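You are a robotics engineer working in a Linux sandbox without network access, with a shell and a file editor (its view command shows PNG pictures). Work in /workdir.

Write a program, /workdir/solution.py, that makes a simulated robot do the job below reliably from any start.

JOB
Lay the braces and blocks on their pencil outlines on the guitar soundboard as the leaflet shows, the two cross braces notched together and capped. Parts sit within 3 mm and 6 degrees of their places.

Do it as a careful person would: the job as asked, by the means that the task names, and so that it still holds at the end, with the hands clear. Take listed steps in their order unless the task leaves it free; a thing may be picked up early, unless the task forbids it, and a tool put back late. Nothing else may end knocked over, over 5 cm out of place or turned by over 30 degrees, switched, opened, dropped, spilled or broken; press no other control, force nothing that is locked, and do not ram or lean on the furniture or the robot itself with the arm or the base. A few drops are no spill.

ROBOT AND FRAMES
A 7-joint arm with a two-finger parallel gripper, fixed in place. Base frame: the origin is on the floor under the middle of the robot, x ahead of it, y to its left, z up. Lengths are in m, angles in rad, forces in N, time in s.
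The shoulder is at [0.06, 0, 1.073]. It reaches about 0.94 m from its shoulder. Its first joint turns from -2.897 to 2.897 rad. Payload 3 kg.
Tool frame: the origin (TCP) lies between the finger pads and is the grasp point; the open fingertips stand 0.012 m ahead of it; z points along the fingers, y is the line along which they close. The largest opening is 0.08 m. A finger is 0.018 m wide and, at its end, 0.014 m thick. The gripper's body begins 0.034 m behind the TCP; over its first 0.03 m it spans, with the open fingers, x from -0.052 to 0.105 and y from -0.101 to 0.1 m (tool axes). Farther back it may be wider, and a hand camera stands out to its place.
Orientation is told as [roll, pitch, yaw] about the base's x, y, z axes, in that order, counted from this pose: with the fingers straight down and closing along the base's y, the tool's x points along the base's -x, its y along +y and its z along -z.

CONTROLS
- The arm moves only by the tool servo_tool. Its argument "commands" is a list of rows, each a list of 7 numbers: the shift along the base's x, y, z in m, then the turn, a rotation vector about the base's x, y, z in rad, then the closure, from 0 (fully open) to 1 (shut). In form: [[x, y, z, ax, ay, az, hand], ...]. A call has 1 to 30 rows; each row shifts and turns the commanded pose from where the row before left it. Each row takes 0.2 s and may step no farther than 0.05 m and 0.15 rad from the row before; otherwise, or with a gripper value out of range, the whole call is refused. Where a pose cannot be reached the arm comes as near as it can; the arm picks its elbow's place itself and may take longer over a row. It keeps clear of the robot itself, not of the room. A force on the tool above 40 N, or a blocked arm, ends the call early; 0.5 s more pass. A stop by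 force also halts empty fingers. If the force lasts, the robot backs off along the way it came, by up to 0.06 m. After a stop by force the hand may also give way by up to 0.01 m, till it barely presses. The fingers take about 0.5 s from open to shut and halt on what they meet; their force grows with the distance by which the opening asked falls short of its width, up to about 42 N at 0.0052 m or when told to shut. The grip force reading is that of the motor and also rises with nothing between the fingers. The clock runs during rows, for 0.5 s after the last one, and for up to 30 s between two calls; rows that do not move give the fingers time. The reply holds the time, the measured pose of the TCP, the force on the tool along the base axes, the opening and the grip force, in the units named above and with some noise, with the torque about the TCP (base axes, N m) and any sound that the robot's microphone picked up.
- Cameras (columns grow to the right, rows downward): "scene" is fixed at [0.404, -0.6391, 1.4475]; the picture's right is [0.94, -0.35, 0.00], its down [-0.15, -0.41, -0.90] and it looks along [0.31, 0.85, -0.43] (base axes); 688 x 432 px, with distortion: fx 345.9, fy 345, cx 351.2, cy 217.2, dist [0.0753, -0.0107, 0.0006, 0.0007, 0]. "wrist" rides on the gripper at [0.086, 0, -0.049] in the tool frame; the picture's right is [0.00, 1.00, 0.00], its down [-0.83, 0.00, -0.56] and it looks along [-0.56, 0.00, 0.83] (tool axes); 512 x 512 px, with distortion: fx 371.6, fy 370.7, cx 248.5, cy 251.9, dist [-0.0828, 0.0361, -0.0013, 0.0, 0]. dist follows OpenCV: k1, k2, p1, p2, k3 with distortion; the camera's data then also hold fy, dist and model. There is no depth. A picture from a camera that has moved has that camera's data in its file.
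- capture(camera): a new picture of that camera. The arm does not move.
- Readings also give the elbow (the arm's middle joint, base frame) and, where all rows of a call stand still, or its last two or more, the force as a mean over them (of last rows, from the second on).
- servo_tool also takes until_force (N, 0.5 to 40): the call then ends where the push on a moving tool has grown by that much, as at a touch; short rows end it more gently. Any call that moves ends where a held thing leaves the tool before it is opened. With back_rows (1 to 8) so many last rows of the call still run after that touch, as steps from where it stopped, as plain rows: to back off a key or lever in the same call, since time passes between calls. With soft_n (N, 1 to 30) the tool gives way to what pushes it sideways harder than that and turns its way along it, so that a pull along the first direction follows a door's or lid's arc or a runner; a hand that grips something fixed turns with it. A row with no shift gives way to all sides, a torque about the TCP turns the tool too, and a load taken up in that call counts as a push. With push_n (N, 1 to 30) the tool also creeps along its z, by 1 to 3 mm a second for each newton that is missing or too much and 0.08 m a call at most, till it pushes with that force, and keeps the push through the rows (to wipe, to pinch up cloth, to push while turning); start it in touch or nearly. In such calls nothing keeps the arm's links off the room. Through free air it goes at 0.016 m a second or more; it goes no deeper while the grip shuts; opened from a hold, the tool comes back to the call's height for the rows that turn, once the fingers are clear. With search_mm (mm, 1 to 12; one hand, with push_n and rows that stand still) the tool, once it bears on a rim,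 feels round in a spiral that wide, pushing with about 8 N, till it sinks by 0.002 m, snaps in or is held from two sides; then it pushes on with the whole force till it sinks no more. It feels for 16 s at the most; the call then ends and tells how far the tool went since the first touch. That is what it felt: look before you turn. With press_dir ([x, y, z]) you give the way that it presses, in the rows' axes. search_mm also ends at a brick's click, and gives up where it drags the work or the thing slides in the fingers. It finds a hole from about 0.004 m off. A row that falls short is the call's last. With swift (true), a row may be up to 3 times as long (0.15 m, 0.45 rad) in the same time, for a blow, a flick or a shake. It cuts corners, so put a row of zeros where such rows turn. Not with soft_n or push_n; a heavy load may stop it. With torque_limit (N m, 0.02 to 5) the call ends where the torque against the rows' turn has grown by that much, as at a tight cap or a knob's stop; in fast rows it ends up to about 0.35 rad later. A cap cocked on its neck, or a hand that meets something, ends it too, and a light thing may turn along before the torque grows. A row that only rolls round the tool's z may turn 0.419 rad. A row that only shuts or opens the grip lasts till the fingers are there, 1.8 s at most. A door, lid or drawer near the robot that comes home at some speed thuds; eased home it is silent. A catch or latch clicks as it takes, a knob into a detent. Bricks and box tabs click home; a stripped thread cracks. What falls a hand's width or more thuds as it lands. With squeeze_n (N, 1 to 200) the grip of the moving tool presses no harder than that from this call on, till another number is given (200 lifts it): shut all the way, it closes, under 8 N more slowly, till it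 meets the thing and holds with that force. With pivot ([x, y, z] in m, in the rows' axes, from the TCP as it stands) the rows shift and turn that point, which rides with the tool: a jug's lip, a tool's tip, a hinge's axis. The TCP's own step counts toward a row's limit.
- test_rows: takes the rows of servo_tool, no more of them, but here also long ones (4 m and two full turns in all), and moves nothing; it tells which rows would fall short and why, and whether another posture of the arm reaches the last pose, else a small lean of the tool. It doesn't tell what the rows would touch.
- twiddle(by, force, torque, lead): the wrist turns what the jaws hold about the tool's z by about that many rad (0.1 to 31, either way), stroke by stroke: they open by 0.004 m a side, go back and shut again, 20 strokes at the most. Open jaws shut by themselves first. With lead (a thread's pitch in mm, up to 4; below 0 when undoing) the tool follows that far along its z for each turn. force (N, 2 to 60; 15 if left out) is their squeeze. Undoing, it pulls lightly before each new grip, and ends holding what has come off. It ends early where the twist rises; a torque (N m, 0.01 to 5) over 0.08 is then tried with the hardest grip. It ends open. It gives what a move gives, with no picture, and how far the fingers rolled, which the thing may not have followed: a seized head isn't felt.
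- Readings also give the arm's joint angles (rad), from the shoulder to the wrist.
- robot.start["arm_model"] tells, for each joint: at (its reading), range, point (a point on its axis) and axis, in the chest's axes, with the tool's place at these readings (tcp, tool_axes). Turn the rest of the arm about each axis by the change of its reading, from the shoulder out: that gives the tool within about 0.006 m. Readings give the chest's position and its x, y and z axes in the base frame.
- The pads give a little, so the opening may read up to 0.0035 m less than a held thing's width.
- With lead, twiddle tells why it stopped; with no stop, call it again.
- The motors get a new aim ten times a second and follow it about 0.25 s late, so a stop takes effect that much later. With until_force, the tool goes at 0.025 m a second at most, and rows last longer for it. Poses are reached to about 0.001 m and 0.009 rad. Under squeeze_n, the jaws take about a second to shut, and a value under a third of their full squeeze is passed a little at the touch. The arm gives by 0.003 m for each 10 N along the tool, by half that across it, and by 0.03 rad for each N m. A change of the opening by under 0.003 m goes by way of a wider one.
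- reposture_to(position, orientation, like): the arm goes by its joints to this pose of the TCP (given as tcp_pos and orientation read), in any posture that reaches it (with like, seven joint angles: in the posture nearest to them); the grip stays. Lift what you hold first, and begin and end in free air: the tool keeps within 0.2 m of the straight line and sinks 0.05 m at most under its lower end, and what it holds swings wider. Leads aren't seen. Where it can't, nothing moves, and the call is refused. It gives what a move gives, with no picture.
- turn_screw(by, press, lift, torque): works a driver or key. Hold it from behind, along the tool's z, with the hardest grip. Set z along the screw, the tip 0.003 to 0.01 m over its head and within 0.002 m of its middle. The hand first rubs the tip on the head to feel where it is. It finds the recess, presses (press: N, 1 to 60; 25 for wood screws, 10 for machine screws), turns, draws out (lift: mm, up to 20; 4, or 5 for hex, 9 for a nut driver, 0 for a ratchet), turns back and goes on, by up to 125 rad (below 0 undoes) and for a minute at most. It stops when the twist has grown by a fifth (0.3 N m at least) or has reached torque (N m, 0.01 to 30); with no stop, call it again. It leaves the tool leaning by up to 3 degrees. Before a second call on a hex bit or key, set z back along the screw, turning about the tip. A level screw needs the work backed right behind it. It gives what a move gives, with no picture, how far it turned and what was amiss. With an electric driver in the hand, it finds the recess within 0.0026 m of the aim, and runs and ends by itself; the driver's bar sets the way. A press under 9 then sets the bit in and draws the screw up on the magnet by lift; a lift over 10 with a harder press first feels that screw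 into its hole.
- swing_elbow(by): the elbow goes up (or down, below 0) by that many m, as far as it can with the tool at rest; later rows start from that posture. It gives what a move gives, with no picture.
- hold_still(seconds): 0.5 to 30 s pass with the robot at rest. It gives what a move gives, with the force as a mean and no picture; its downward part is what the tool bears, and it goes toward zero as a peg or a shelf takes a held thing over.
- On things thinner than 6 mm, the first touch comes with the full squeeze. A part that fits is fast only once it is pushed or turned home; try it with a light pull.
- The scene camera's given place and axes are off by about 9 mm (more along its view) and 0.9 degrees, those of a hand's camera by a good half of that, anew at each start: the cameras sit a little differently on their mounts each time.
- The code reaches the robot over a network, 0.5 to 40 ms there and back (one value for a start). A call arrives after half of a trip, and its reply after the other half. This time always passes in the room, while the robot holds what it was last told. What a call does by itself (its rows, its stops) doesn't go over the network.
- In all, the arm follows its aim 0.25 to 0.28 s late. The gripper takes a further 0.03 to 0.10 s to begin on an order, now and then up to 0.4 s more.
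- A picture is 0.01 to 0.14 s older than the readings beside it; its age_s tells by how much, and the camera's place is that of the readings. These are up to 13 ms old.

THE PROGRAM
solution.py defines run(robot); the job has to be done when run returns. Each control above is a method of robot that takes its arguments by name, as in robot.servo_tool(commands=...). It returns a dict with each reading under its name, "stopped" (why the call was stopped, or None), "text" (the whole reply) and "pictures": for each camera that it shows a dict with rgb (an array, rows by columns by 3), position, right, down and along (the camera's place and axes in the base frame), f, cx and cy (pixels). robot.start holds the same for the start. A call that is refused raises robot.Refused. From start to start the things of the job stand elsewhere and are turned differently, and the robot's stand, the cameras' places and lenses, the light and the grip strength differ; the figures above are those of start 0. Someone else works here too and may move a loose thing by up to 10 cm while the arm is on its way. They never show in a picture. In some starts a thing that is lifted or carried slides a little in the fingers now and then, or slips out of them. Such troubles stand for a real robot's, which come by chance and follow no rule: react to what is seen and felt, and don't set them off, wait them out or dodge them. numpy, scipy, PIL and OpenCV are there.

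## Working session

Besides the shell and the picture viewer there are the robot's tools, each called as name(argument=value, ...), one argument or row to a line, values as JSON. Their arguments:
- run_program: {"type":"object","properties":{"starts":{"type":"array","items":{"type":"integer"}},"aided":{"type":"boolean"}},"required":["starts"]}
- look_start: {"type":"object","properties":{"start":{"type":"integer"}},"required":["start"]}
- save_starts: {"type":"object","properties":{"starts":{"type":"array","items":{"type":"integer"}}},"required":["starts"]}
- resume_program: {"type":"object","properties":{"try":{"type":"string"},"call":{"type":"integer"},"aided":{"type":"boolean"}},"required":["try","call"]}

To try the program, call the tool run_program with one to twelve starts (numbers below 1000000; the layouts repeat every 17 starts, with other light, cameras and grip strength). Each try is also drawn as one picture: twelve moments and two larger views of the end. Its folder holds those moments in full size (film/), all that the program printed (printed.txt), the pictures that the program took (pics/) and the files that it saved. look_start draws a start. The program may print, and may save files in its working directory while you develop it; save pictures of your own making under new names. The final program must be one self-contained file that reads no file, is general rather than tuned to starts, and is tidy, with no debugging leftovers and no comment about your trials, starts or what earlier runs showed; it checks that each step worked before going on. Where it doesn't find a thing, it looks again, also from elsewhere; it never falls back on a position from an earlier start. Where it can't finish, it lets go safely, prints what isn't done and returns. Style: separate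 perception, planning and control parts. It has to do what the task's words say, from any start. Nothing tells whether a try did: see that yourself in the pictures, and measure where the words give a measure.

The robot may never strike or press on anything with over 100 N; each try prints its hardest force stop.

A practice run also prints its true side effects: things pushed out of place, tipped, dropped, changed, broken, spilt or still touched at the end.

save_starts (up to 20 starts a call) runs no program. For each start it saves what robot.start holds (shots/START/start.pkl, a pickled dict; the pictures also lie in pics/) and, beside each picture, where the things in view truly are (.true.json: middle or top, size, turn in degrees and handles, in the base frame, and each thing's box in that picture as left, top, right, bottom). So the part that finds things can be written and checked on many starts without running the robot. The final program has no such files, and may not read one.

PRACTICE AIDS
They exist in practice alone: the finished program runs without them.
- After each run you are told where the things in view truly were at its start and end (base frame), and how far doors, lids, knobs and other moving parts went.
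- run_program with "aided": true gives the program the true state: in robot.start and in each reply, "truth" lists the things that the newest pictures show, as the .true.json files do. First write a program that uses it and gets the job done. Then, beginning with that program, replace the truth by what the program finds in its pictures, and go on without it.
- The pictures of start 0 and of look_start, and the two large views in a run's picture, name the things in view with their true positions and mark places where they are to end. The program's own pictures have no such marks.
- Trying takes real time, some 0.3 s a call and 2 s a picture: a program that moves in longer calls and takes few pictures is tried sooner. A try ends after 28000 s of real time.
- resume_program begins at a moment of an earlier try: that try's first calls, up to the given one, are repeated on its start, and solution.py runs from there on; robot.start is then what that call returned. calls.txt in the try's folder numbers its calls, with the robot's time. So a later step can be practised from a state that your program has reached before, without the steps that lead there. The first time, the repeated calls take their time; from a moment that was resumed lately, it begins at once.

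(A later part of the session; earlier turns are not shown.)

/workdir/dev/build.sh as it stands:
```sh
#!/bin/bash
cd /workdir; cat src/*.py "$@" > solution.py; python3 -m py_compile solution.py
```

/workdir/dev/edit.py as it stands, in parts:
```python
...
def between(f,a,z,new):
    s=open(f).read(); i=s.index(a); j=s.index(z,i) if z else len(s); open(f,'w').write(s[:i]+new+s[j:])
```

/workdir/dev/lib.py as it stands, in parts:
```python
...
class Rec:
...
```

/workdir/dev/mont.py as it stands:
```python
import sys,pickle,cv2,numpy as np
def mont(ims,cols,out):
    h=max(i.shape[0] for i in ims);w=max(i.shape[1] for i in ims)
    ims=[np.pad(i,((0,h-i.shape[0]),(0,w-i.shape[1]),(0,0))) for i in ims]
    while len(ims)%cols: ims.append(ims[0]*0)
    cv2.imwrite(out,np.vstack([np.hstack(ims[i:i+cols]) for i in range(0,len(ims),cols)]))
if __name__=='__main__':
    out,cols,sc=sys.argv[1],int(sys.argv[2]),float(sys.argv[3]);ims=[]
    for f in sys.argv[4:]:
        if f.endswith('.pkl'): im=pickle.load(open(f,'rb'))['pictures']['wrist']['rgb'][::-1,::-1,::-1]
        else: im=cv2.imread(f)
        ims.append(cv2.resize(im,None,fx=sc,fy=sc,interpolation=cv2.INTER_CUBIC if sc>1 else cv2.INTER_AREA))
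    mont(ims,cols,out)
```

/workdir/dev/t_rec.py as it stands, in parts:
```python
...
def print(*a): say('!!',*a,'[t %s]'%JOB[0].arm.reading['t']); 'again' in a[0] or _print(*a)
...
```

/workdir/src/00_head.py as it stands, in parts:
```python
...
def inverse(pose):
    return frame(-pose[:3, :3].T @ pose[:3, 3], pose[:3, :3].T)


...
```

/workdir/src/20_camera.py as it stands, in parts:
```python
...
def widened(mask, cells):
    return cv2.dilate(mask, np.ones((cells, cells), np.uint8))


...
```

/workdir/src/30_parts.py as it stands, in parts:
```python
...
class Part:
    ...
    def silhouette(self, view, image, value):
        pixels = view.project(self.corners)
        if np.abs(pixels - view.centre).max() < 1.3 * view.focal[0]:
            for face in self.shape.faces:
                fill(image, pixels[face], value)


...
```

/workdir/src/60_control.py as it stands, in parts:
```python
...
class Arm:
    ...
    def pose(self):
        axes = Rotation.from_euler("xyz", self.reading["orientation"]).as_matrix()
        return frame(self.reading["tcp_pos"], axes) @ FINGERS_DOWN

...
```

```bash
cd /workdir && cat dev/det.py && cat dev/lib.py && cat dev/pg.py && ls runs/013_start1 && cat dev/t_only.py
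```

```text
exec(open('dev/lib.py').read())
def report(parts,truth,verbose=False):
    used=set()
    for t in truth:
        s=NAMES[t['name']]; c=np.array(t['centre'])
        if not parts: print('   MISSING',t['name']); continue
        p=min(parts,key=lambda p:np.linalg.norm(p.middle-c)); d=(p.middle-c)*1e3; used.add(p)
        tilt=np.degrees(np.arccos(np.clip(p.pose[2,2],-1,1)))
        yaw=np.degrees(np.arctan2(p.pose[1,0],p.pose[0,0]))-t['yaw']-(90 if s in(PLATE,NECK,TAIL) else 0)
        per=360 if s in(LOWER,UPPER,PLATE) else 180; yaw=(yaw+per/2)%per-per/2
        bad=p.shape is not s or np.abs(d).max()>2.5 or abs(tilt-t['tilt'])>4 or abs(yaw)>4 
        if bad or verbose: print('  ','BAD' if bad else '   ',t['name'],'->',p.shape.name,d.round(1),'tilt',round(tilt,1),t['tilt'],'yaw',round(yaw,1),'fit %.2f seen %.1f'%(p.fit,p.seen))
    for p in parts:
        if p not in used and p.shape is not FINGER: print('   extra',p.shape.name,p.middle,'fit %.2f'%p.fit)
if __name__=='__main__':
  for i in sys.argv[2:]:
    R=Rec(i); vs=R.views('survey',18); t=time.time()
    b=Bench(R.board,vs); t1=time.time()
    parts=find_parts(vs,b,[s for s,_ in PLACES],[])
    print(i,len(parts),'t %.1f %.1f'%(t1-t,time.time()-t1),[(m[:2,3].round(3),float(np.degrees(rotation_vector(m))[2].round(1))) for m in b.mats],flush=True)
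    report(parts,R.truth,sys.argv[1]=='v'); print('   fits',' '.join('%s %.2f'%(p.shape.name[:3],p.fit) for p in parts)); pickle.dump([(p.shape.name,p.pose) for p in parts],open(f'rec/{i}.parts','wb')); del R,vs
import sys,pickle,glob,time,os,json
sys.path.insert(0,'/workdir/dev')
from mont import mont
for _f in sorted(glob.glob('/workdir/src/*.py')): exec(compile(open(_f).read(),_f,'exec'))
np.set_printoptions(suppress=True,linewidth=170,precision=3)
NAMES={'rosewood bridge plate':PLATE,'wide flat brace':FLAT,'soundhole strip':STRIP,'short soundhole block':SHORT,'lower cross brace':LOWER,'upper cross brace':UPPER,'rosewood lap cap':CAP,'thick upper bar':THICK,'long tone bar':TONE,'neck block':NECK,'tail block':TAIL,'finger brace':FINGER}
class Rec:
    def __init__(self,i):
        f=i if isinstance(i,str) and not i.isdigit() else f'/workdir/rec/{i}.pkl'
        if os.path.isdir(f): f+='/rec.pkl'
        self.r=r=pickle.load(open(f,'rb')); self.log=r['log']; self.tags=[l['tag'] for l in self.log]
        self.calviews=[self.raw(n) for n,t in enumerate(self.tags) if t=='cal']
        self.cal=Calibration(self.calviews,r['board']); self.board=self.cal.board
        self.truth=[]
        for l in [r]+[l for l in self.log if l['tag'] in('cal','survey')][:25]:
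            for t in l['truth'] or []:
                if t['name'] in NAMES and not any(t['name']==u['name'] and np.allclose(t['centre'],u['centre'],atol=0.003) for u in self.truth): self.truth.append(t)
    def raw(self,n): l=self.log[n]; return View(l['pic'],l['tool'],l['opening'])
    bench=None
    def view(self,n):
        v=self.cal.correct(self.raw(n))
        if self.bench: self.bench.mark_relief(v)
        return v
    def views(self,tag,most=30): return [self.view(n) for n in [n for n,t in enumerate(self.tags) if t==tag][:most]]
def tpose(t):
    s=NAMES[t['name']]; yaw=t['yaw']+(90 if s in(PLATE,NECK,TAIL) else 0)
    return shift(*t['centre'])@turn(z=np.radians(yaw))@shift(*-s.middle)
def u8(a): return np.clip(a,0,255).astype(np.uint8)[...,::-1].copy()
def draw(part,view,size=330,others=(),marks=None,gain=1.3):
    px=view.project(part.corners); c=(px.max(0)+px.min(0))/2; h=min(np.ptp(px,axis=0).max()/2+14,256); c=np.clip(c,h,512-h); k=size/(2*h)
    M=np.array([[k,0,(h-c[0])*k],[0,k,(h-c[1])*k]])
    im=cv2.warpAffine(u8(view.rgb*gain),M,(size,size),flags=cv2.INTER_CUBIC)
    pts,pix,out,ol,room=visible_edges(part,view,others,0.002)
    for p,o in zip(pix,ol): cv2.circle(im,tuple(np.round((M@[*p,1])*16).astype(int)),10,(255,255,0) if o else (255,0,255),-1,cv2.LINE_AA,4)
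    return im
SH={s.name:s for s in NAMES.values()}
def scene(i):
    r=pickle.load(open(f'/workdir/rec/{i}.scene','rb')); b=Bench(r['board']); b.ground=np.round(r['ground'].astype(np.float32),3); b.mats=r['mats']
    return Kinematics(pickle.load(open(f'/workdir/shots/{i%17}/start.pkl','rb'))),b,[Part(SH[n],p) for n,p in r['parts']]
def desc(p,b):
    loc=inverse(b.board)@p.pose
    return '%s %s up %s'%(p.shape.name,(apply(inverse(b.board),p.middle)*1e3).round(1),loc[2,:3].round(2))
def state(run,n,kin=None):
    """kinematics, bench, parts of a logged run at the last snapshot with at most n pictures"""
    R=Rec(run); R.bench=b=Bench(R.board,R.views('survey')); st=[s for s in R.r['states'] if s[0]<=n][-1]
    for size,pose in st[2]: b.add_riser(Part(min(RISERS.values(),key=lambda s:np.abs(s.size-size).sum()),pose))
    i=int(run.split('start')[-1])%17
    return R,Kinematics(pickle.load(open(f'/workdir/shots/{i}/start.pkl','rb'))),b,[Part(SH[m],p,sure=s) for m,p,s in st[1]]
def show(g,b):
    if g is None: return 'None'
    if isinstance(g,Drag): return 'DRAG '+desc(g.part,b)+' at %s to %s'%tuple((apply(inverse(b.board),q[:3,3])*1e3).round(1) for q in (g.start,g.end))
    return '%s -> %s hold %s lean %.0f/%.0f w %.0f/%.0f cost %.1f'%(g.part.shape.name,desc(Part(g.part.shape,g.goal),b)[len(g.part.shape.name):],(g.hold[:3,3]*1e3).round(1),*(np.degrees(np.arccos(np.clip(-(q@g.hold)[2,2],-1,1))) for q in (g.part.pose,g.goal)),g.width*1e3,g.opening*1e3,g.cost)+(' askew %.0f'%np.degrees(g.askew) if g.askew else '')
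def settle(p,b):
    q=set_level(p,b,0.012)
    if q: p.pose=q.pose
def chain(kin,b,parts,p,goal,loose=None):
    for k in range(6):
        t=time.time(); g=plan_move(kin,b,parts,loose or parts,p,goal); print('   ',show(g,b),'%.1fs'%(time.time()-t),flush=True)
        if g is None: return False
        g.part.pose=g.goal; settle(g.part,b)
        if lies_at(p,goal,0.001): return True
exec(open('dev/lib.py').read())
for i in map(int,sys.argv[1:]):
    kin,b,parts=scene(i); laid=[]
    for shape,place in PLACES:
        goal=b.board@place
        for k in range(5):
            c=[p for p in parts if p.shape is shape and p not in laid]
            if not c: break
            p=min(c,key=lambda p:np.linalg.norm(p.middle-goal[:3,3])); t=time.time()
            g=plan_move(kin,b,parts,[q for q in parts if q not in laid],p,goal)
            if isinstance(g,Roll): print(i,'ROLL',desc(p,b),'%.1fs'%(time.time()-t)); p.pose=g.goal; continue
            direct=g and g.part is p and lies_at(Part(shape,g.goal),goal,0.001)
            if not direct or g.cost>2.5: print(i,shape.name,'None '+desc(p,b) if not g else '%s %s hold %s lean %.0f/%.0f w %.0f cost %.1f'%('DIRECT' if direct else 'park '+g.part.shape.name,(apply(inverse(b.board),g.goal[:3,3])*1e3).round(),(g.hold[:3,3]*1e3).round(1),*(np.degrees(np.arccos(np.clip(-(q@g.hold)[2,2],-1,1))) for q in (g.part.pose,g.goal)),g.width*1e3,g.cost),'%.1fs'%(time.time()-t),flush=True)
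            if not g: p.pose=goal; laid.append(p); break
            g.part.pose=g.goal
            if direct: laid.append(p); break
calls.txt
film
film.png
log.txt
pics
printed.txt
rec.pkl
solution.py

ONLY=[9,10]
def _only(s,r,*a):
    for n in range(len(PLACES)):
        s.tries[n]=TRIES-6 if n in ONLY else 99
_wrap(Job,'__init__',None,_only)
```

```bash
cd /workdir && sed -i 's/isinstance(g,Roll): print(i,.ROLL./isinstance(g,Drag): print(i,"DRAG"/' dev/pg.py && ls rec | head -60 && df -h . | tail -1 && (timeout 500 python3 dev/det.py q 0 1 5 6 7 9 2>&1 | grep -v fits)
```

```text
0.pkl
1.pkl
1.png
1.scene
10.pkl
10.png
10.scene
102.pkl
102.png
102.scene
103.pkl
103.png
103.scene
109.pkl
109.png
109.scene
11.pkl
12.pkl
12.png
12.scene
13.pkl
13.png
13.scene
14.pkl
14.png
14.scene
15.pkl
16.pkl
16.png
16.scene
17.pkl
17.png
17.scene
2.pkl
21.pkl
21.png
21.scene
23.pkl
23.png
23.scene
24.pkl
24.png
24.scene
28.pkl
28.png
28.scene
3.pkl
32.pkl
32.png
32.scene
4.pkl
5.pkl
5.png
5.scene
6.pkl
7.pkl
8.pkl
8.png
8.scene
9.pkl
/dev/vda        252G  7.6G   74G  10% /
0 16 t 1.6 25.0 [(array([0.009, 0.334]), 178.5), (array([ 0.002, -0.352]), 180.0)]
   BAD tail block -> finger brace [ 10.1  76.1 -10.9] tilt 0.3 0 yaw -73.0 fit 0.87 seen 3.0
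1 16 t 1.2 30.3 [(array([0.001, 0.338]), 180.0), (array([ 0.002, -0.352]), 180.0)]
   BAD rosewood bridge plate -> bridge plate [ 0.1 -1.   3.5] tilt 0.3 0 yaw -0.2 fit 0.76 seen 3.0
   BAD short soundhole block -> lap cap [135.2 256.2  19.7] tilt 1.6 0 yaw -49.7 fit 0.59 seen 3.1
   BAD long tone bar -> finger brace [  58.2 -139.3   11. ] tilt 0.9 0 yaw -89.5 fit 0.83 seen 2.8
   extra short soundhole block [0.759 0.503 0.747] fit 0.56
5 17 t 1.5 34.9 [(array([ 0.002, -0.353]), 180.0), (array([0.002, 0.337]), 180.0)]
6 16 t 2.1 38.4 [(array([0.002, 0.352]), 173.0), (array([ 0.002, -0.352]), 180.0)]
   BAD short soundhole block -> lap cap [133.5 174.4  19.6] tilt 0.7 0 yaw -52.5 fit 0.62 seen 3.5
   BAD neck block -> neck block [ 0.1  0.2 -3. ] tilt 19.5 18 yaw 2.9 fit 0.56 seen 2.0
   BAD tail block -> tail block [0.2 1.1 0.1] tilt 101.0 102 yaw -38.5 fit 0.73 seen 2.6
7 16 t 1.9 33.3 [(array([ 0.002, -0.352]), 180.0), (array([0.001, 0.338]), 0.0)]
   BAD soundhole strip -> soundhole strip [-0.5  0.8  3.7] tilt 90.0 0 yaw 0.1 fit 0.70 seen 2.3
   BAD short soundhole block -> finger brace [ 232.8 -136.2   11.6] tilt 0.1 0 yaw -29.0 fit 0.87 seen 2.7
9 17 t 1.7 27.4 [(array([-0.005,  0.332]), 180.0), (array([ 0.002, -0.352]), 180.0)]
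   BAD short soundhole block -> short soundhole block [-1.6 -0.4  3.3] tilt 21.9 0 yaw -3.7 fit 0.60 seen 1.3
   BAD long tone bar -> long tone bar [2.1 4.3 4.3] tilt 91.0 0 yaw -0.6 fit 0.68 seen 1.9
```

```bash
cd /workdir && dev/build.sh dev/t_rec.py && cp -r src src_bak3
```

```text
(no output)
```

run_program(
  starts=[34,35,38,39,40,41,43,44,46,47,48,50],
  aided=true,
)

```text
start 34: the program did not end by itself; ended at 82 s after 81 calls; force stops 0; side effects: none; picture: runs/017_start34/film.png
truly, at the start (base frame, m): rosewood bridge plate middle [0.371, 0.586, 0.762], turned -46.0 degrees; wide flat brace middle [0.329, 0.609, 0.762], turned 44.0 degrees; soundhole strip middle [0.233, 0.518, 0.763], turned 44.0 degrees; soundhole strip middle [0.183, 0.47, 0.763], turned 44.0 degrees; short soundhole block middle [0.21, 0.464, 0.756], turned 50.0 degrees; lower cross brace middle [0.128, 0.643, 0.756], turned 6.0 degrees; upper cross brace middle [0.244, 0.597, 0.759], turned 44.0 degrees; rosewood lap cap middle [0.274, 0.493, 0.762], turned 44.0 degrees; thick upper bar middle [0.866, -0.012, 0.756], turned 127.0 degrees; long tone bar middle [0.804, 0.104, 0.758], turned 45.0 degrees; long tone bar middle [0.88, 0.231, 0.755], turned -138.0 degrees; neck block middle [0.75, -0.105, 0.768], turned -172.0 degrees; tail block middle [0.602, -0.028, 0.768], turned 28.0 degrees; finger brace middle [0.782, 0.218, 0.757], turned 45.0 degrees; finger brace middle [0.725, 0.161, 0.757], turned 45.0 degrees; finger brace middle [0.669, 0.105, 0.757], turned 45.0 degrees
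truly, at the end (base frame, m): rosewood bridge plate middle [0.371, 0.586, 0.762], turned -46.0 degrees; wide flat brace middle [0.329, 0.609, 0.762], turned 44.0 degrees; soundhole strip middle [0.233, 0.518, 0.763], turned 44.0 degrees; soundhole strip middle [0.183, 0.47, 0.763], turned 44.0 degrees; short soundhole block middle [0.21, 0.464, 0.756], turned 50.0 degrees; lower cross brace middle [0.128, 0.643, 0.756], turned 6.0 degrees; upper cross brace middle [0.244, 0.597, 0.759], turned 44.0 degrees; rosewood lap cap middle [0.274, 0.493, 0.762], turned 44.0 degrees; thick upper bar middle [0.866, -0.012, 0.756], turned 127.0 degrees; long tone bar middle [0.804, 0.104, 0.758], turned 45.0 degrees; long tone bar middle [0.88, 0.231, 0.755], turned -138.0 degrees; neck block middle [0.75, -0.105, 0.768], turned -172.0 degrees; tail block middle [0.602, -0.028, 0.768], turned 28.0 degrees; finger brace middle [0.782, 0.218, 0.757], turned 45.0 degrees; finger brace middle [0.725, 0.161, 0.757], turned 45.0 degrees; finger brace middle [0.669, 0.105, 0.757], turned 45.0 degrees

start 35: the program ran to its end; ended at 2240 s after 1047 calls; force stops 0; side effects: none; picture: runs/017_start35/film.png
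truly, at the start (base frame, m): rosewood bridge plate middle [0.572, 0.207, 0.762], turned -90.0 degrees; wide flat brace middle [0.557, 0.253, 0.762], turned 0.0 degrees; soundhole strip middle [0.425, 0.253, 0.763], turned 0.0 degrees; soundhole strip middle [0.355, 0.253, 0.763], turned 0.0 degrees; short soundhole block middle [0.301, -0.049, 0.744], turned -129.0 degrees; lower cross brace middle [0.508, 0.403, 0.748], turned -179.0 degrees; upper cross brace middle [0.605, 0.35, 0.759], turned -11.0 degrees; rosewood lap cap middle [0.437, 0.207, 0.762], turned 0.0 degrees; thick upper bar middle [0.542, -0.487, 0.76], turned 0.0 degrees; long tone bar middle [0.542, -0.445, 0.758], turned 0.0 degrees; long tone bar middle [0.309, -0.209, 0.746], turned 90.0 degrees; neck block middle [0.35, -0.458, 0.78], turned 89.0 degrees; tail block middle [0.703, -0.386, 0.768], turned -65.0 degrees; finger brace middle [0.607, -0.349, 0.757], turned 0.0 degrees; finger brace middle [0.527, -0.349, 0.757], turned 0.0 degrees; finger brace middle [0.447, -0.349, 0.757], turned 0.0 degrees
truly, at the end (base frame, m): rosewood bridge plate middle [0.485, -0.116, 0.766], turned -91.0 degrees; wide flat brace middle [0.485, 0.084, 0.766], turned 0.0 degrees; soundhole strip middle [0.537, 0.029, 0.767], turned 90.0 degrees; soundhole strip middle [0.433, 0.028, 0.767], turned 90.0 degrees; short soundhole block middle [0.485, -0.037, 0.768], turned 180.0 degrees; lower cross brace middle [0.506, -0.08, 0.771], turned -43.0 degrees; upper cross brace middle [0.465, -0.08, 0.771], turned -138.0 degrees; rosewood lap cap middle [0.486, -0.062, 0.781], turned -42.0 degrees; thick upper bar middle [0.484, 0.06, 0.772], turned 0.0 degrees; long tone bar middle [0.468, -0.21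, 0.77], turned -15.0 degrees; long tone bar middle [0.496, -0.178, 0.77], turned 168.0 degrees; neck block middle [0.484, 0.112, 0.792], turned 90.0 degrees; tail block middle [0.485, -0.257, 0.792], turned -90.0 degrees; finger brace middle [0.582, -0.109, 0.769], turned 48.0 degrees; finger brace middle [0.552, -0.081, 0.769], turned 48.0 degrees; finger brace middle [0.418, -0.08, 0.769], turned -48.0 degrees
All parts lie on their outlines.
tries [2, 2, 3, 2, 2, 3, 2, 2, 2, 3, 2, 2, 2, 2, 2, 2, 2] pics 179

start 38: the program crashed; ended at 707 s after 361 calls; force stops 0; side effects: br hole is still touched; picture: runs/017_start38/film.png
truly, at the start (base frame, m): rosewood bridge plate middle [0.632, 0.362, 0.762], turned -88.0 degrees; wide flat brace middle [0.615, 0.407, 0.762], turned 2.0 degrees; soundhole strip middle [0.484, 0.402, 0.763], turned 2.0 degrees; soundhole strip middle [0.414, 0.399, 0.763], turned 2.0 degrees; short soundhole block middle [0.387, 0.539, 0.744], turned -178.0 degrees; lower cross brace middle [0.508, 0.476, 0.76], turned -5.0 degrees; upper cross brace middle [0.518, 0.575, 0.747], turned -177.0 degrees; rosewood lap cap middle [0.497, 0.356, 0.762], turned 2.0 degrees; thick upper bar middle [0.592, -0.337, 0.76], turned 0.0 degrees; long tone bar middle [0.592, -0.295, 0.758], turned 0.0 degrees; long tone bar middle [0.592, -0.253, 0.758], turned 0.0 degrees; neck block middle [0.396, -0.303, 0.78], turned 61.0 degrees; tail block middle [0.74, -0.229, 0.768], turned -90.0 degrees; finger brace middle [0.657, -0.199, 0.757], turned 0.0 degrees; finger brace middle [0.577, -0.199, 0.757], turned 0.0 degrees; finger brace middle [0.497, -0.199, 0.757], turned 0.0 degrees
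truly, at the end (base frame, m): 
tries [2, 2, 2, 3, 1, 0, 0, 0, 0, 0, 0, 0, 0, 0, 0, 0, 0] pics 76
Traceback (most recent call last):
  File "solution.py", line 2216, in run
    try: _run(robot)
         ~~~~^^^^^^^
  File "solution.py", line 2143, in run
    job.work()
    ~~~~~~~~^^
  File "solution.py", line 2060, in work
    self.fill_places()
    ~~~~~~~~~~~~~~~~^^
  File "solution.py", line 2072, in fill_places
    self.step(number)
    ~~~~~~~~~^^^^^^^^
  File "solution.py", line 2164, in g
    r=f(self,*a,**k)
  File "solution.py", line 2119, in step
    (self.handler.drag if isinstance(move, Drag) else self.handler.carry)(move)
    ~~~~~~~~~~~~~~~~~~~~~~~~~~~~~~~~~~~~~~~~~~~~~~~~~~~~~~~~~~~~~~~~~~~~~^^^^^^
  File "solution.py", line 1909, in carry
    self.bring(move, held)
    ~~~~~~~~~~^^^^^^^^^^^^
  File "solution.py", line 1966, in bring
    self.set_down(place, aside)
    ~~~~~~~~~~~~~^^^^^^^^^^^^^^
  File "solution.py", line 2163, in g
    if before: before(self,*a,**k)
               ~~~~~~^^^^^^^^^^^^^
  File "solution.py", line 2201, in <lambda>
    _wrap(Handler,'set_down',lambda s,*a:_inhand(s,'hover'))
                                         ~~~~~~~^^^^^^^^^^^
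  File "solution.py", line 2196, in _inhand
    s.arm.picture(); t=_true(apply(s.arm.pose,HELD[0])); say('    in hand',what,t['name'],((apply(inverse(s.arm.pose),t['centre'])-HELD[0])*1e3).round(1),'tilt',t['tilt'],'w %.1f'%(s.arm.opening*1e3))
                                                                                ~^^^^^^^^
TypeError: 'NoneType' object is not subscriptable

start 39: the simulator could not run this start; take another

start 40: the simulator could not run this start; take another

start 41: the simulator could not run this start; take another

start 43: the simulator could not run this start; take another

start 44: the program ran to its end; ended at 2156 s after 1034 calls; force stops 0; side effects: none; picture: runs/017_start44/film.png
truly, at the start (base frame, m): rosewood bridge plate middle [0.61, 0.362, 0.762], turned -90.0 degrees; wide flat brace middle [0.595, 0.408, 0.762], turned 0.0 degrees; soundhole strip middle [0.463, 0.407, 0.763], turned 0.0 degrees; soundhole strip middle [0.393, 0.407, 0.763], turned 0.0 degrees; short soundhole block middle [0.355, 0.136, 0.744], turned -117.0 degrees; lower cross brace middle [0.524, 0.502, 0.759], turned 0.0 degrees; upper cross brace middle [0.476, 0.575, 0.747], turned 16.0 degrees; rosewood lap cap middle [0.475, 0.361, 0.762], turned 0.0 degrees; thick upper bar middle [0.723, -0.234, 0.748], turned 95.0 degrees; long tone bar middle [0.529, -0.271, 0.758], turned -7.0 degrees; long tone bar middle [0.554, -0.229, 0.758], turned 0.0 degrees; neck block middle [0.352, -0.355, 0.775], turned 89.0 degrees; tail block middle [0.463, -0.383, 0.768], turned 84.0 degrees; finger brace middle [0.657, -0.199, 0.757], turned 0.0 degrees; finger brace middle [0.577, -0.199, 0.757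], turned 0.0 degrees; finger brace middle [0.497, -0.199, 0.757], turned 0.0 degrees
truly, at the end (base frame, m): rosewood bridge plate middle [0.535, 0.034, 0.766], turned -90.0 degrees; wide flat brace middle [0.536, 0.234, 0.766], turned 0.0 degrees; soundhole strip middle [0.586, 0.178, 0.767], turned 90.0 degrees; soundhole strip middle [0.483, 0.178, 0.767], turned 90.0 degrees; short soundhole block middle [0.535, 0.113, 0.768], turned -1.0 degrees; lower cross brace middle [0.556, 0.069, 0.771], turned -42.0 degrees; upper cross brace middle [0.514, 0.069, 0.771], turned -138.0 degrees; rosewood lap cap middle [0.535, 0.088, 0.781], turned -42.0 degrees; thick upper bar middle [0.535, 0.211, 0.772], turned 0.0 degrees; long tone bar middle [0.518, -0.06, 0.77], turned -15.0 degrees; long tone bar middle [0.545, -0.026, 0.77], turned -12.0 degrees; neck block middle [0.535, 0.262, 0.792], turned 90.0 degrees; tail block middle [0.536, -0.107, 0.792], turned 90.0 degrees; finger brace middle [0.633, 0.042, 0.769], turned 48.0 degrees; finger brace middle [0.601, 0.07, 0.769], turned 48.0 degrees; finger brace middle [0.468, 0.07, 0.769], turned 132.0 degrees
All parts lie on their outlines.
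tries [2, 2, 3, 2, 2, 2, 2, 2, 3, 2, 2, 2, 2, 2, 2, 2, 2] pics 176

start 46: the simulator could not run this start; take another

start 47: the simulator could not run this start; take another

start 48: the program ran to its end; ended at 2022 s after 971 calls; force stops 0; side effects: none; picture: runs/017_start48/film.png
truly, at the start (base frame, m): rosewood bridge plate middle [0.251, 0.535, 0.762], turned -46.0 degrees; wide flat brace middle [0.208, 0.558, 0.762], turned 44.0 degrees; soundhole strip middle [0.113, 0.466, 0.763], turned 44.0 degrees; soundhole strip middle [0.063, 0.417, 0.763], turned 44.0 degrees; short soundhole block middle [0.169, 0.25, 0.744], turned -123.0 degrees; lower cross brace middle [0.092, 0.577, 0.759], turned 44.0 degrees; upper cross brace middle [0.123, 0.545, 0.759], turned 44.0 degrees; rosewood lap cap middle [0.154, 0.441, 0.762], turned 44.0 degrees; thick upper bar middle [0.728, 0.039, 0.76], turned 45.0 degrees; long tone bar middle [0.698, 0.069, 0.758], turned 45.0 degrees; long tone bar middle [0.772, 0.19, 0.757], turned -126.0 degrees; neck block middle [0.745, -0.078, 0.768], turned 15.0 degrees; tail block middle [0.346, 0.075, 0.768], turned -124.0 degrees; finger brace middle [0.676, 0.182, 0.757], turned 45.0 degrees; finger brace middle [0.619, 0.126, 0.757], turned 45.0 degrees; finger brace middle [0.563, 0.069, 0.757], turned 45.0 degrees
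truly, at the end (base frame, m): rosewood bridge plate middle [0.424, 0.261, 0.766], turned -45.0 degrees; wide flat brace middle [0.284, 0.402, 0.766], turned 45.0 degrees; soundhole strip middle [0.36, 0.399, 0.767], turned 135.0 degrees; soundhole strip middle [0.287, 0.326, 0.767], turned 135.0 degrees; short soundhole block middle [0.369, 0.317, 0.768], turned -135.0 degrees; lower cross brace middle [0.415, 0.301, 0.771], turned 3.0 degrees; upper cross brace middle [0.385, 0.272, 0.771], turned -93.0 degrees; rosewood lap cap middle [0.387, 0.299, 0.781], turned 3.0 degrees; thick upper bar middle [0.3, 0.387, 0.772], turned 45.0 degrees; long tone bar middle [0.476, 0.225, 0.77], turned 32.0 degrees; long tone bar middle [0.48, 0.183, 0.77], turned -150.0 degrees; neck block middle [0.265, 0.423, 0.792], turned -45.0 degrees; tail block middle [0.524, 0.161, 0.792], turned -45.0 degrees; finger brace middle [0.489, 0.335, 0.769], turned 93.0 degrees; finger brace middle [0.447, 0.333, 0.769], turned 93.0 degrees; finger brace middle [0.353, 0.239, 0.769], turned -3.0 degrees
All parts lie on their outlines.
tries [2, 2, 2, 2, 2, 3, 2, 2, 2, 2, 2, 2, 2, 2, 2, 2, 2] pics 171

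start 50: the simulator could not run this start; take another
```

```bash
cd /workdir && ls runs | grep 017; ls -la runs/017_start34; cat runs/017_start34/printed.txt; tail -5 runs/017_start34/calls.txt; free -m; dmesg 2>/dev/null | tail -5; ls runs/017_start39 2>/dev/null
```

```text
017_start34
017_start35
017_start38
017_start39
017_start40
017_start41
017_start43
017_start44
017_start46
017_start47
017_start48
017_start50
total 1476
drwxr-xr-x  4 agent agent    4096 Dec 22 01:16 .
drwxr-xr-x 69 agent agent    4096 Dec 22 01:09 ..
-rw-r--r--  1 agent agent    1611 Jan  1  1970 calls.txt
drwxr-xr-x  2 agent agent    4096 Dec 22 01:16 film
-rw-r--r--  1 agent agent 1377958 Jan  1  1970 film.png
drwxr-xr-x  2 agent agent    4096 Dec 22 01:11 pics
-rw-r--r--  1 agent agent       0 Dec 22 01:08 printed.txt
-rw-r--r--  1 agent agent  109485 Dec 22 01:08 solution.py
77 79.0 s servo_tool
78 79.0 s capture
79 80.9 s servo_tool
80 82.4 s servo_tool
81 82.4 s capture
               total        used        free      shared  buff/cache   available
Mem:            3987         410        3433          13         398        3576
Swap:              0           0           0
pics
printed.txt
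solution.py
```

```bash
cd /workdir && for s in 35 44 48; do echo == $s; grep -E '!!|DRAG|STOP|poor|review|survey|search_near' runs/017_start$s/log.txt; done; echo == 38; tail -30 runs/017_start38/log.txt
```

```text
== 35
survey 17 parts
  DRAG long tone bar [-175.7 -147.3  -18. ] yaw 90.4 tilt 0.0 -> long tone bar [-187.7 -147.3  -18. ] yaw 90.4 tilt 0.0
review changed ['lower cross brace']
!! All parts lie on their outlines. [t 2239.2]
== 44
survey 17 parts
review changed []
!! All parts lie on their outlines. [t 2155.2]
== 48
survey 17 parts
review changed []
!! All parts lie on their outlines. [t 2021.4]
== 38
    in hand hover short soundhole block [ 0.2  0.6 -0.5] tilt 180 w 23.2
   feel False [-0.25  0.66  0.3 ] [ 0.   -0.11 -0.08] [0.2, 0.3, 0.2]
   feel True [-0.25 -0.04  5.5 ] [ 0.   -0.   -0.19] [-1.0, -0.2, -0.4]
PLACE 2 short soundhole block
  examined short soundhole block [-0.3 25.5  4.5] yaw 179.9 tilt 0.0 fit 0.70 err [-0.4 -0.4  0.6] 180 t 401.9 pic 49
PLACE 3 soundhole strip
  examined soundhole strip [-51.6 313.8  -1. ] yaw -177.6 tilt 0.0 fit 0.81 err [-0.5 -0.1  0.1] 0 t 432.0 pic 52
  take soundhole strip [-0.  0. 13.] lean 0/0 open 0.022 cost 0.2 to [52. 90.  0.]
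   feel False [-0.21  0.28  0.62] [ 0.   -0.11  0.13] [-0.2, -0.1, 0.3]
   feel False [ 0.39 -0.02  0.12] [ 0.   -0.11  0.01] [0.2, -1.1, -0.1]
  held w 8.9 f 21.4 [ 0.4  0.  13.2]
   STOP stopped in row 1: the held thing left the tool; the commanded pose is now the measured one 464.6 [-0.3, 0.4, 0.0]
search_near ['soundhole strip [51.8 86.8  2.2] yaw 89.7 tilt 0.2']
!! Trying again: the part slipped out of the fingers. [t 506.8]
review changed []
PLACE 3 soundhole strip
  examined soundhole strip [51.9 86.2  2.2] yaw 89.7 tilt 0.5 fit 0.85 err [-0.2 -0.7 -0.8] 0 t 577.0 pic 67
  take soundhole strip [ 0.   0.  14.2] lean 1/0 open 0.022 cost 0.6 to [52. 90.  0.]
   feel False [ 0.76  0.91 -1.1 ] [ 0.14 -0.17 -0.03] [0.7, 0.3, 0.5]
   feel False [0.86 0.21 0.16] [ 0.14 -0.17  0.08] [-0.2, 0.6, -0.7]
  held w 8.9 f 20.8 [ 0.1  0.  14.5]
   feel True [0.12 0.12 1.97] [-0.03 -0.    0.15] [0.3, -0.2, 0.4]
PLACE 3 soundhole strip
  examined soundhole strip [52.4 90.6  3. ] yaw 90.1 tilt 0.0 fit 0.75 err None None t 649.8 pic 71
PLACE 4 soundhole strip
  examined soundhole strip [-121.5  311.    -1. ] yaw -177.6 tilt 0.0 fit 0.81 err None None t 673.6 pic 74
  take soundhole strip [-0.  0. 13.] lean 0/0 open 0.022 cost 0.2 to [-52.  90.   0.]
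   feel False [0.   0.09 0.02] [-0.   -0.   -0.19] [-0.1, 0.0, 0.4]
   feel False [-0.1   0.19  0.22] [-0.   -0.   -0.19] [0.5, 0.1, 0.0]
  held w 9.2 f 20.6 [ 0.5 -0.  12.5]
```

```bash
cd /workdir && for s in 39 40 41 43 46 47 50; do echo "$s: $(ls runs/017_start$s/pics | wc -l) pics; $(ls -la --time-style=full-iso runs/017_start$s | awk '{print $7,$9}' | tr '\n' ' ')"; cat runs/017_start$s/printed.txt; done; for s in 34 35 38 44 48; do ls -la --time-style=full-iso runs/017_start$s | awk '{print $7,$9}' | tr '\n' ' '; echo; done; ls -la --time-style=full-iso runs/017_start38/pics | tail -20
```

```text
39: 54 pics;   01:09:24.646526731 . 01:09:55.074527780 .. 01:12:01.746532145 .link 01:12:01.702159243 pics 01:09:24.527607181 printed.txt 01:09:23.144582185 solution.py 
40: 54 pics;   01:09:24.790526736 . 01:09:55.074527780 .. 01:11:54.314531889 .link 01:11:54.286344724 pics 01:09:24.315301062 printed.txt 01:09:22.943257962 solution.py 
41: 54 pics;   01:09:24.246526717 . 01:09:55.074527780 .. 01:11:57.462531998 .link 01:11:57.438081646 pics 01:09:24.059608313 printed.txt 01:09:22.737942382 solution.py 
43: 54 pics;   01:08:53.986525674 . 01:09:55.074527780 .. 01:11:17.730530628 .link 01:11:17.725455564 pics 01:08:53.754434454 printed.txt 01:08:52.393215226 solution.py 
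46: 54 pics;   01:08:53.662525663 . 01:09:55.074527780 .. 01:11:23.650530832 .link 01:11:23.614530831 pics 01:08:53.490655827 printed.txt 01:08:52.124927067 solution.py 
47: 54 pics;   01:09:24.626526730 . 01:09:55.074527780 .. 01:11:54.902531910 .link 01:11:54.858531908 pics 01:09:24.466526725 printed.txt 01:09:23.053657426 solution.py 
50: 54 pics;   01:08:52.854525635 . 01:09:55.074527780 .. 01:11:25.238530887 .link 01:11:25.202840625 pics 01:08:52.668088077 printed.txt 01:08:51.293358824 solution.py 
  01:16:58.846542385 . 01:09:55.074527780 .. 00:00:00.000000000 calls.txt 01:16:58.306542366 film 00:00:00.000000000 film.png 01:11:17.954530636 pics 01:08:53.399288691 printed.txt 01:08:51.989830644 solution.py 
  02:15:33.170663504 . 01:09:55.074527780 .. 00:00:00.000000000 calls.txt 02:15:32.970663497 film 00:00:00.000000000 film.png 02:13:51.569404816 log.txt 02:13:49.138659918 pics 02:13:51.766660009 printed.txt 02:13:51.758660009 rec.pkl 01:09:54.297660699 solution.py 
  01:38:04.590586008 . 01:09:55.074527780 .. 00:00:00.000000000 calls.txt 01:38:04.390586001 film 00:00:00.000000000 film.png 01:37:08.976924475 log.txt 01:37:08.926584089 pics 01:37:09.058584094 printed.txt 01:37:09.050584094 rec.pkl 01:09:54.742264471 solution.py 
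  02:13:20.050658916 . 01:09:55.074527780 .. 00:00:00.000000000 calls.txt 02:13:19.706658904 film 00:00:00.000000000 film.png 02:11:28.458378916 log.txt 02:11:25.898654982 pics 02:11:28.590655074 printed.txt 02:11:28.586655074 rec.pkl 01:09:55.087223440 solution.py 
  02:09:49.194651649 . 01:09:55.074527780 .. 00:00:00.000000000 calls.txt 02:09:48.978651641 film 00:00:00.000000000 film.png 02:08:29.940167152 log.txt 02:08:26.434648797 pics 02:08:30.070648922 printed.txt 02:08:30.066648922 rec.pkl 01:09:55.020150529 solution.py 
-rw-r--r-- 1 agent agent    279 1970-01-01 00:00:00.000000000 +0000 350_wrist.json
-rw-r--r-- 1 agent agent 322175 1970-01-01 00:00:00.000000000 +0000 350_wrist.png
-rw-r--r-- 1 agent agent    273 1970-01-01 00:00:00.000000000 +0000 357_wrist.json
-rw-r--r-- 1 agent agent 295180 1970-01-01 00:00:00.000000000 +0000 357_wrist.png
-rw-r--r-- 1 agent agent    272 1970-01-01 00:00:00.000000000 +0000 374_wrist.json
-rw-r--r-- 1 agent agent 330722 1970-01-01 00:00:00.000000000 +0000 374_wrist.png
-rw-r--r-- 1 agent agent    273 1970-01-01 00:00:00.000000000 +0000 378_wrist.json
-rw-r--r-- 1 agent agent 327607 1970-01-01 00:00:00.000000000 +0000 378_wrist.png
-rw-r--r-- 1 agent agent    278 1970-01-01 00:00:00.000000000 +0000 385_wrist.json
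-rw-r--r-- 1 agent agent 301251 1970-01-01 00:00:00.000000000 +0000 385_wrist.png
-rw-r--r-- 1 agent agent    274 1970-01-01 00:00:00.000000000 +0000 389_wrist.json
-rw-r--r-- 1 agent agent 286640 1970-01-01 00:00:00.000000000 +0000 389_wrist.png
-rw-r--r-- 1 agent agent    273 1970-01-01 00:00:00.000000000 +0000 393_wrist.json
-rw-r--r-- 1 agent agent 292324 1970-01-01 00:00:00.000000000 +0000 393_wrist.png
-rw-r--r-- 1 agent agent    272 1970-01-01 00:00:00.000000000 +0000 396_wrist.json
-rw-r--r-- 1 agent agent 310959 1970-01-01 00:00:00.000000000 +0000 396_wrist.png
-rw-r--r-- 1 agent agent    272 1970-01-01 00:00:00.000000000 +0000 400_wrist.json
-rw-r--r-- 1 agent agent 283587 1970-01-01 00:00:00.000000000 +0000 400_wrist.png
-rw-r--r-- 1 agent agent    270 1970-01-01 00:00:00.000000000 +0000 411_wrist.json
-rw-r--r-- 1 agent agent 291853 1970-01-01 00:00:00.000000000 +0000 411_wrist.png
```

```bash
cd /workdir && cat dev/edit.py && ls runs/017_start44 runs/017_start44/film && cat > /tmp/e1.py <<'E'
exec(open('dev/edit.py').read())
between('src/30_parts.py','    totals = np.zeros((len(heights), *grid.shape, 2), np.float32)','def longest_bar','''    layers = []
    for view in views:
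        hidden = np.zeros_like(view.clear)
        for part in known:
            part.silhouette(view, hidden, 1)
        clear = 255 * view.clear * (1 - widened(hidden, 5))
        layers.append([cv2.undistort(image, view.matrix, view.lens)
                       for image in (np.uint8(np.dstack([view.masks[name] * clear, clear])), view.relief)])
    best, level = np.full(grid.shape, -1, np.float32), np.zeros(grid.shape)
    for z in heights:
        cells = np.array([[0, grid.cell, grid.origin[0]], [grid.cell, 0, grid.origin[1]], [0, 0, z], [0, 0, 1]])
        total = np.zeros((*grid.shape, 2), np.float32)
        for view, (layer, relief) in zip(views, layers):
            total += cv2.warpPerspective(layer * (relief < grid.pose[2, 3] + z)[..., None],
                                         view.matrix @ (inverse(view.pose) @ grid.pose @ cells)[:3],
                                         grid.shape[::-1], flags=cv2.INTER_LINEAR | cv2.WARP_INVERSE_MAP)
        share = np.where(total[..., 1] > 0.9 * 255, total[..., 0] / (total[..., 1] + 0.2 * 255), -1)
        level[share > best], best = z, np.maximum(best, share)
    return np.where(best < 0, np.nan, best), level


''')
E
python3 /tmp/e1.py && python3 dev/mem.py 5 && python3 - <<'E'
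exec(open('/workdir/dev/lib.py').read())
R=Rec('5'); v=R.view(10); print({k:(m.dtype,m.shape) for k,m in v.masks.items()}, v.smooth.dtype, v.rgb.dtype, R.log[10]['pic'].keys())
E
```

```text
def sub(f,a,b,n=1):
    s=open(f).read(); assert s.count(a)>=1,(f,a); open(f,'w').write(s.replace(a,b) if n==0 else s.replace(a,b,n))
def between(f,a,z,new):
    s=open(f).read(); i=s.index(a); j=s.index(z,i) if z else len(s); open(f,'w').write(s[:i]+new+s[j:])
runs/017_start44:
calls.txt
film
film.png
log.txt
pics
printed.txt
rec.pkl
solution.py

runs/017_start44/film:
00_0s.png
01_47s.png
02_118s.png
03_187s.png
04_298s.png
05_582s.png
06_719s.png
07_985s.png
08_1211s.png
09_1495s.png
10_2048s.png
11_2156s.png
python       now 11 MB peak 11 MB
imports      now 83 MB peak 83 MB
rec          now 130 MB peak 130 MB
views        now 216 MB peak 215 MB
bench        now 222 MB peak 235 MB
1.4612269401550293
parts        now 233 MB peak 254 MB
28.34260630607605
{'spruce': (dtype('float32'), (512, 512)), 'dark': (dtype('float32'), (512, 512)), 'felt': (dtype('float32'), (512, 512)), 'yellow': (dtype('float32'), (512, 512)), 'paper': (dtype('float32'), (512, 512))} float32 uint8 dict_keys(['position', 'right', 'down', 'along', 'f', 'cx', 'cy', 'fy', 'dist', 'model', 'age_s', 'rgb'])
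```

```bash
cd /workdir && grep -n "masks\|\.rgb" src/*.py dev/*.py | grep -v "^dev/t_" | cut -c1-170
```

```text
src/20_camera.py:9:        self.rgb, self.tool, self.opening = picture["rgb"], tool, opening
src/20_camera.py:16:        self.clear = np.ones(self.rgb.shape[:2], np.uint8)
src/20_camera.py:17:        self.relief = np.zeros(self.rgb.shape[:2], np.float32)      # nothing lower than this shows in a pixel
src/20_camera.py:18:        self.smooth, self.masks = cv2.GaussianBlur(np.float32(self.rgb), (0, 0), 0.6), {}
src/20_camera.py:53:        """Soft masks of the materials, by their colours beside that of the soundboard."""
src/20_camera.py:71:        self.masks = {"spruce": spruce, "dark": np.maximum(dark, fringe), "felt": felt,
src/30_parts.py:99:    wood = ndimage.uniform_filter1d(sample(view.masks[part.shape.tone], line), 3, axis=1)
src/30_parts.py:205:        votes += shown * (2 * sample(view.masks[part.shape.tone], pixels) - 1)
src/30_parts.py:251:                       for image in (np.uint8(np.dstack([view.masks[name] * clear, clear])), view.relief)])
dev/cls.py:4:    L=np.log((cv2.GaussianBlur(v.rgb,(0,0),0.6)+3)/(ref+3)); a=L[...,0]-L[...,1]; b=L[...,1]-L[...,2]; l=L[...,1]
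dev/cls.py:13:    c=np.vstack([sample(v.rgb,v.project(g))[v.shows(v.project(g))] for v in views]);ref=np.median(c,axis=0)
dev/col.py:9:            px=v.project(pts); ok=v.shows(px); c.append(sample(v.rgb,px)[ok])
dev/col.py:12:    per=[np.median(sample(v.rgb,v.project(g))[v.shows(v.project(g))],axis=0) for v in views if v.shows(v.project(g)).sum()>300]
dev/col2.py:6:    c=np.vstack([sample(v.rgb,v.project(g))[v.shows(v.project(g))] for v in views]);ref=np.median(c,axis=0)
dev/col2.py:8:        im=cv2.GaussianBlur(v.rgb,(0,0),0.7)
dev/lib.py:32:    im=cv2.warpAffine(u8(view.rgb*gain),M,(size,size),flags=cv2.INTER_CUBIC)
dev/mk.py:11:        row.append(cv2.warpAffine(u8(255*(v.rgb/255)**0.7),M,(250,250),flags=cv2.INTER_CUBIC))
dev/mk.py:12:        m=np.dstack([v.masks['spruce'],v.masks['felt']*0.4,v.masks['dark']])*255
dev/ortho.py:8:        im=sample(v.rgb,px); m=w>best; out[m]=im[m]; best=np.maximum(best,w)
dev/pnp.py:20:            v.rgb=v.smooth=v.clear=None; data.append((n,v,m,np.array(R.log[n]['joints'])))
dev/ri.py:14:                ims.append(cv2.warpAffine(u8(255*(v.rgb/255)**0.6),M,(400,400),flags=cv2.INTER_CUBIC))
```

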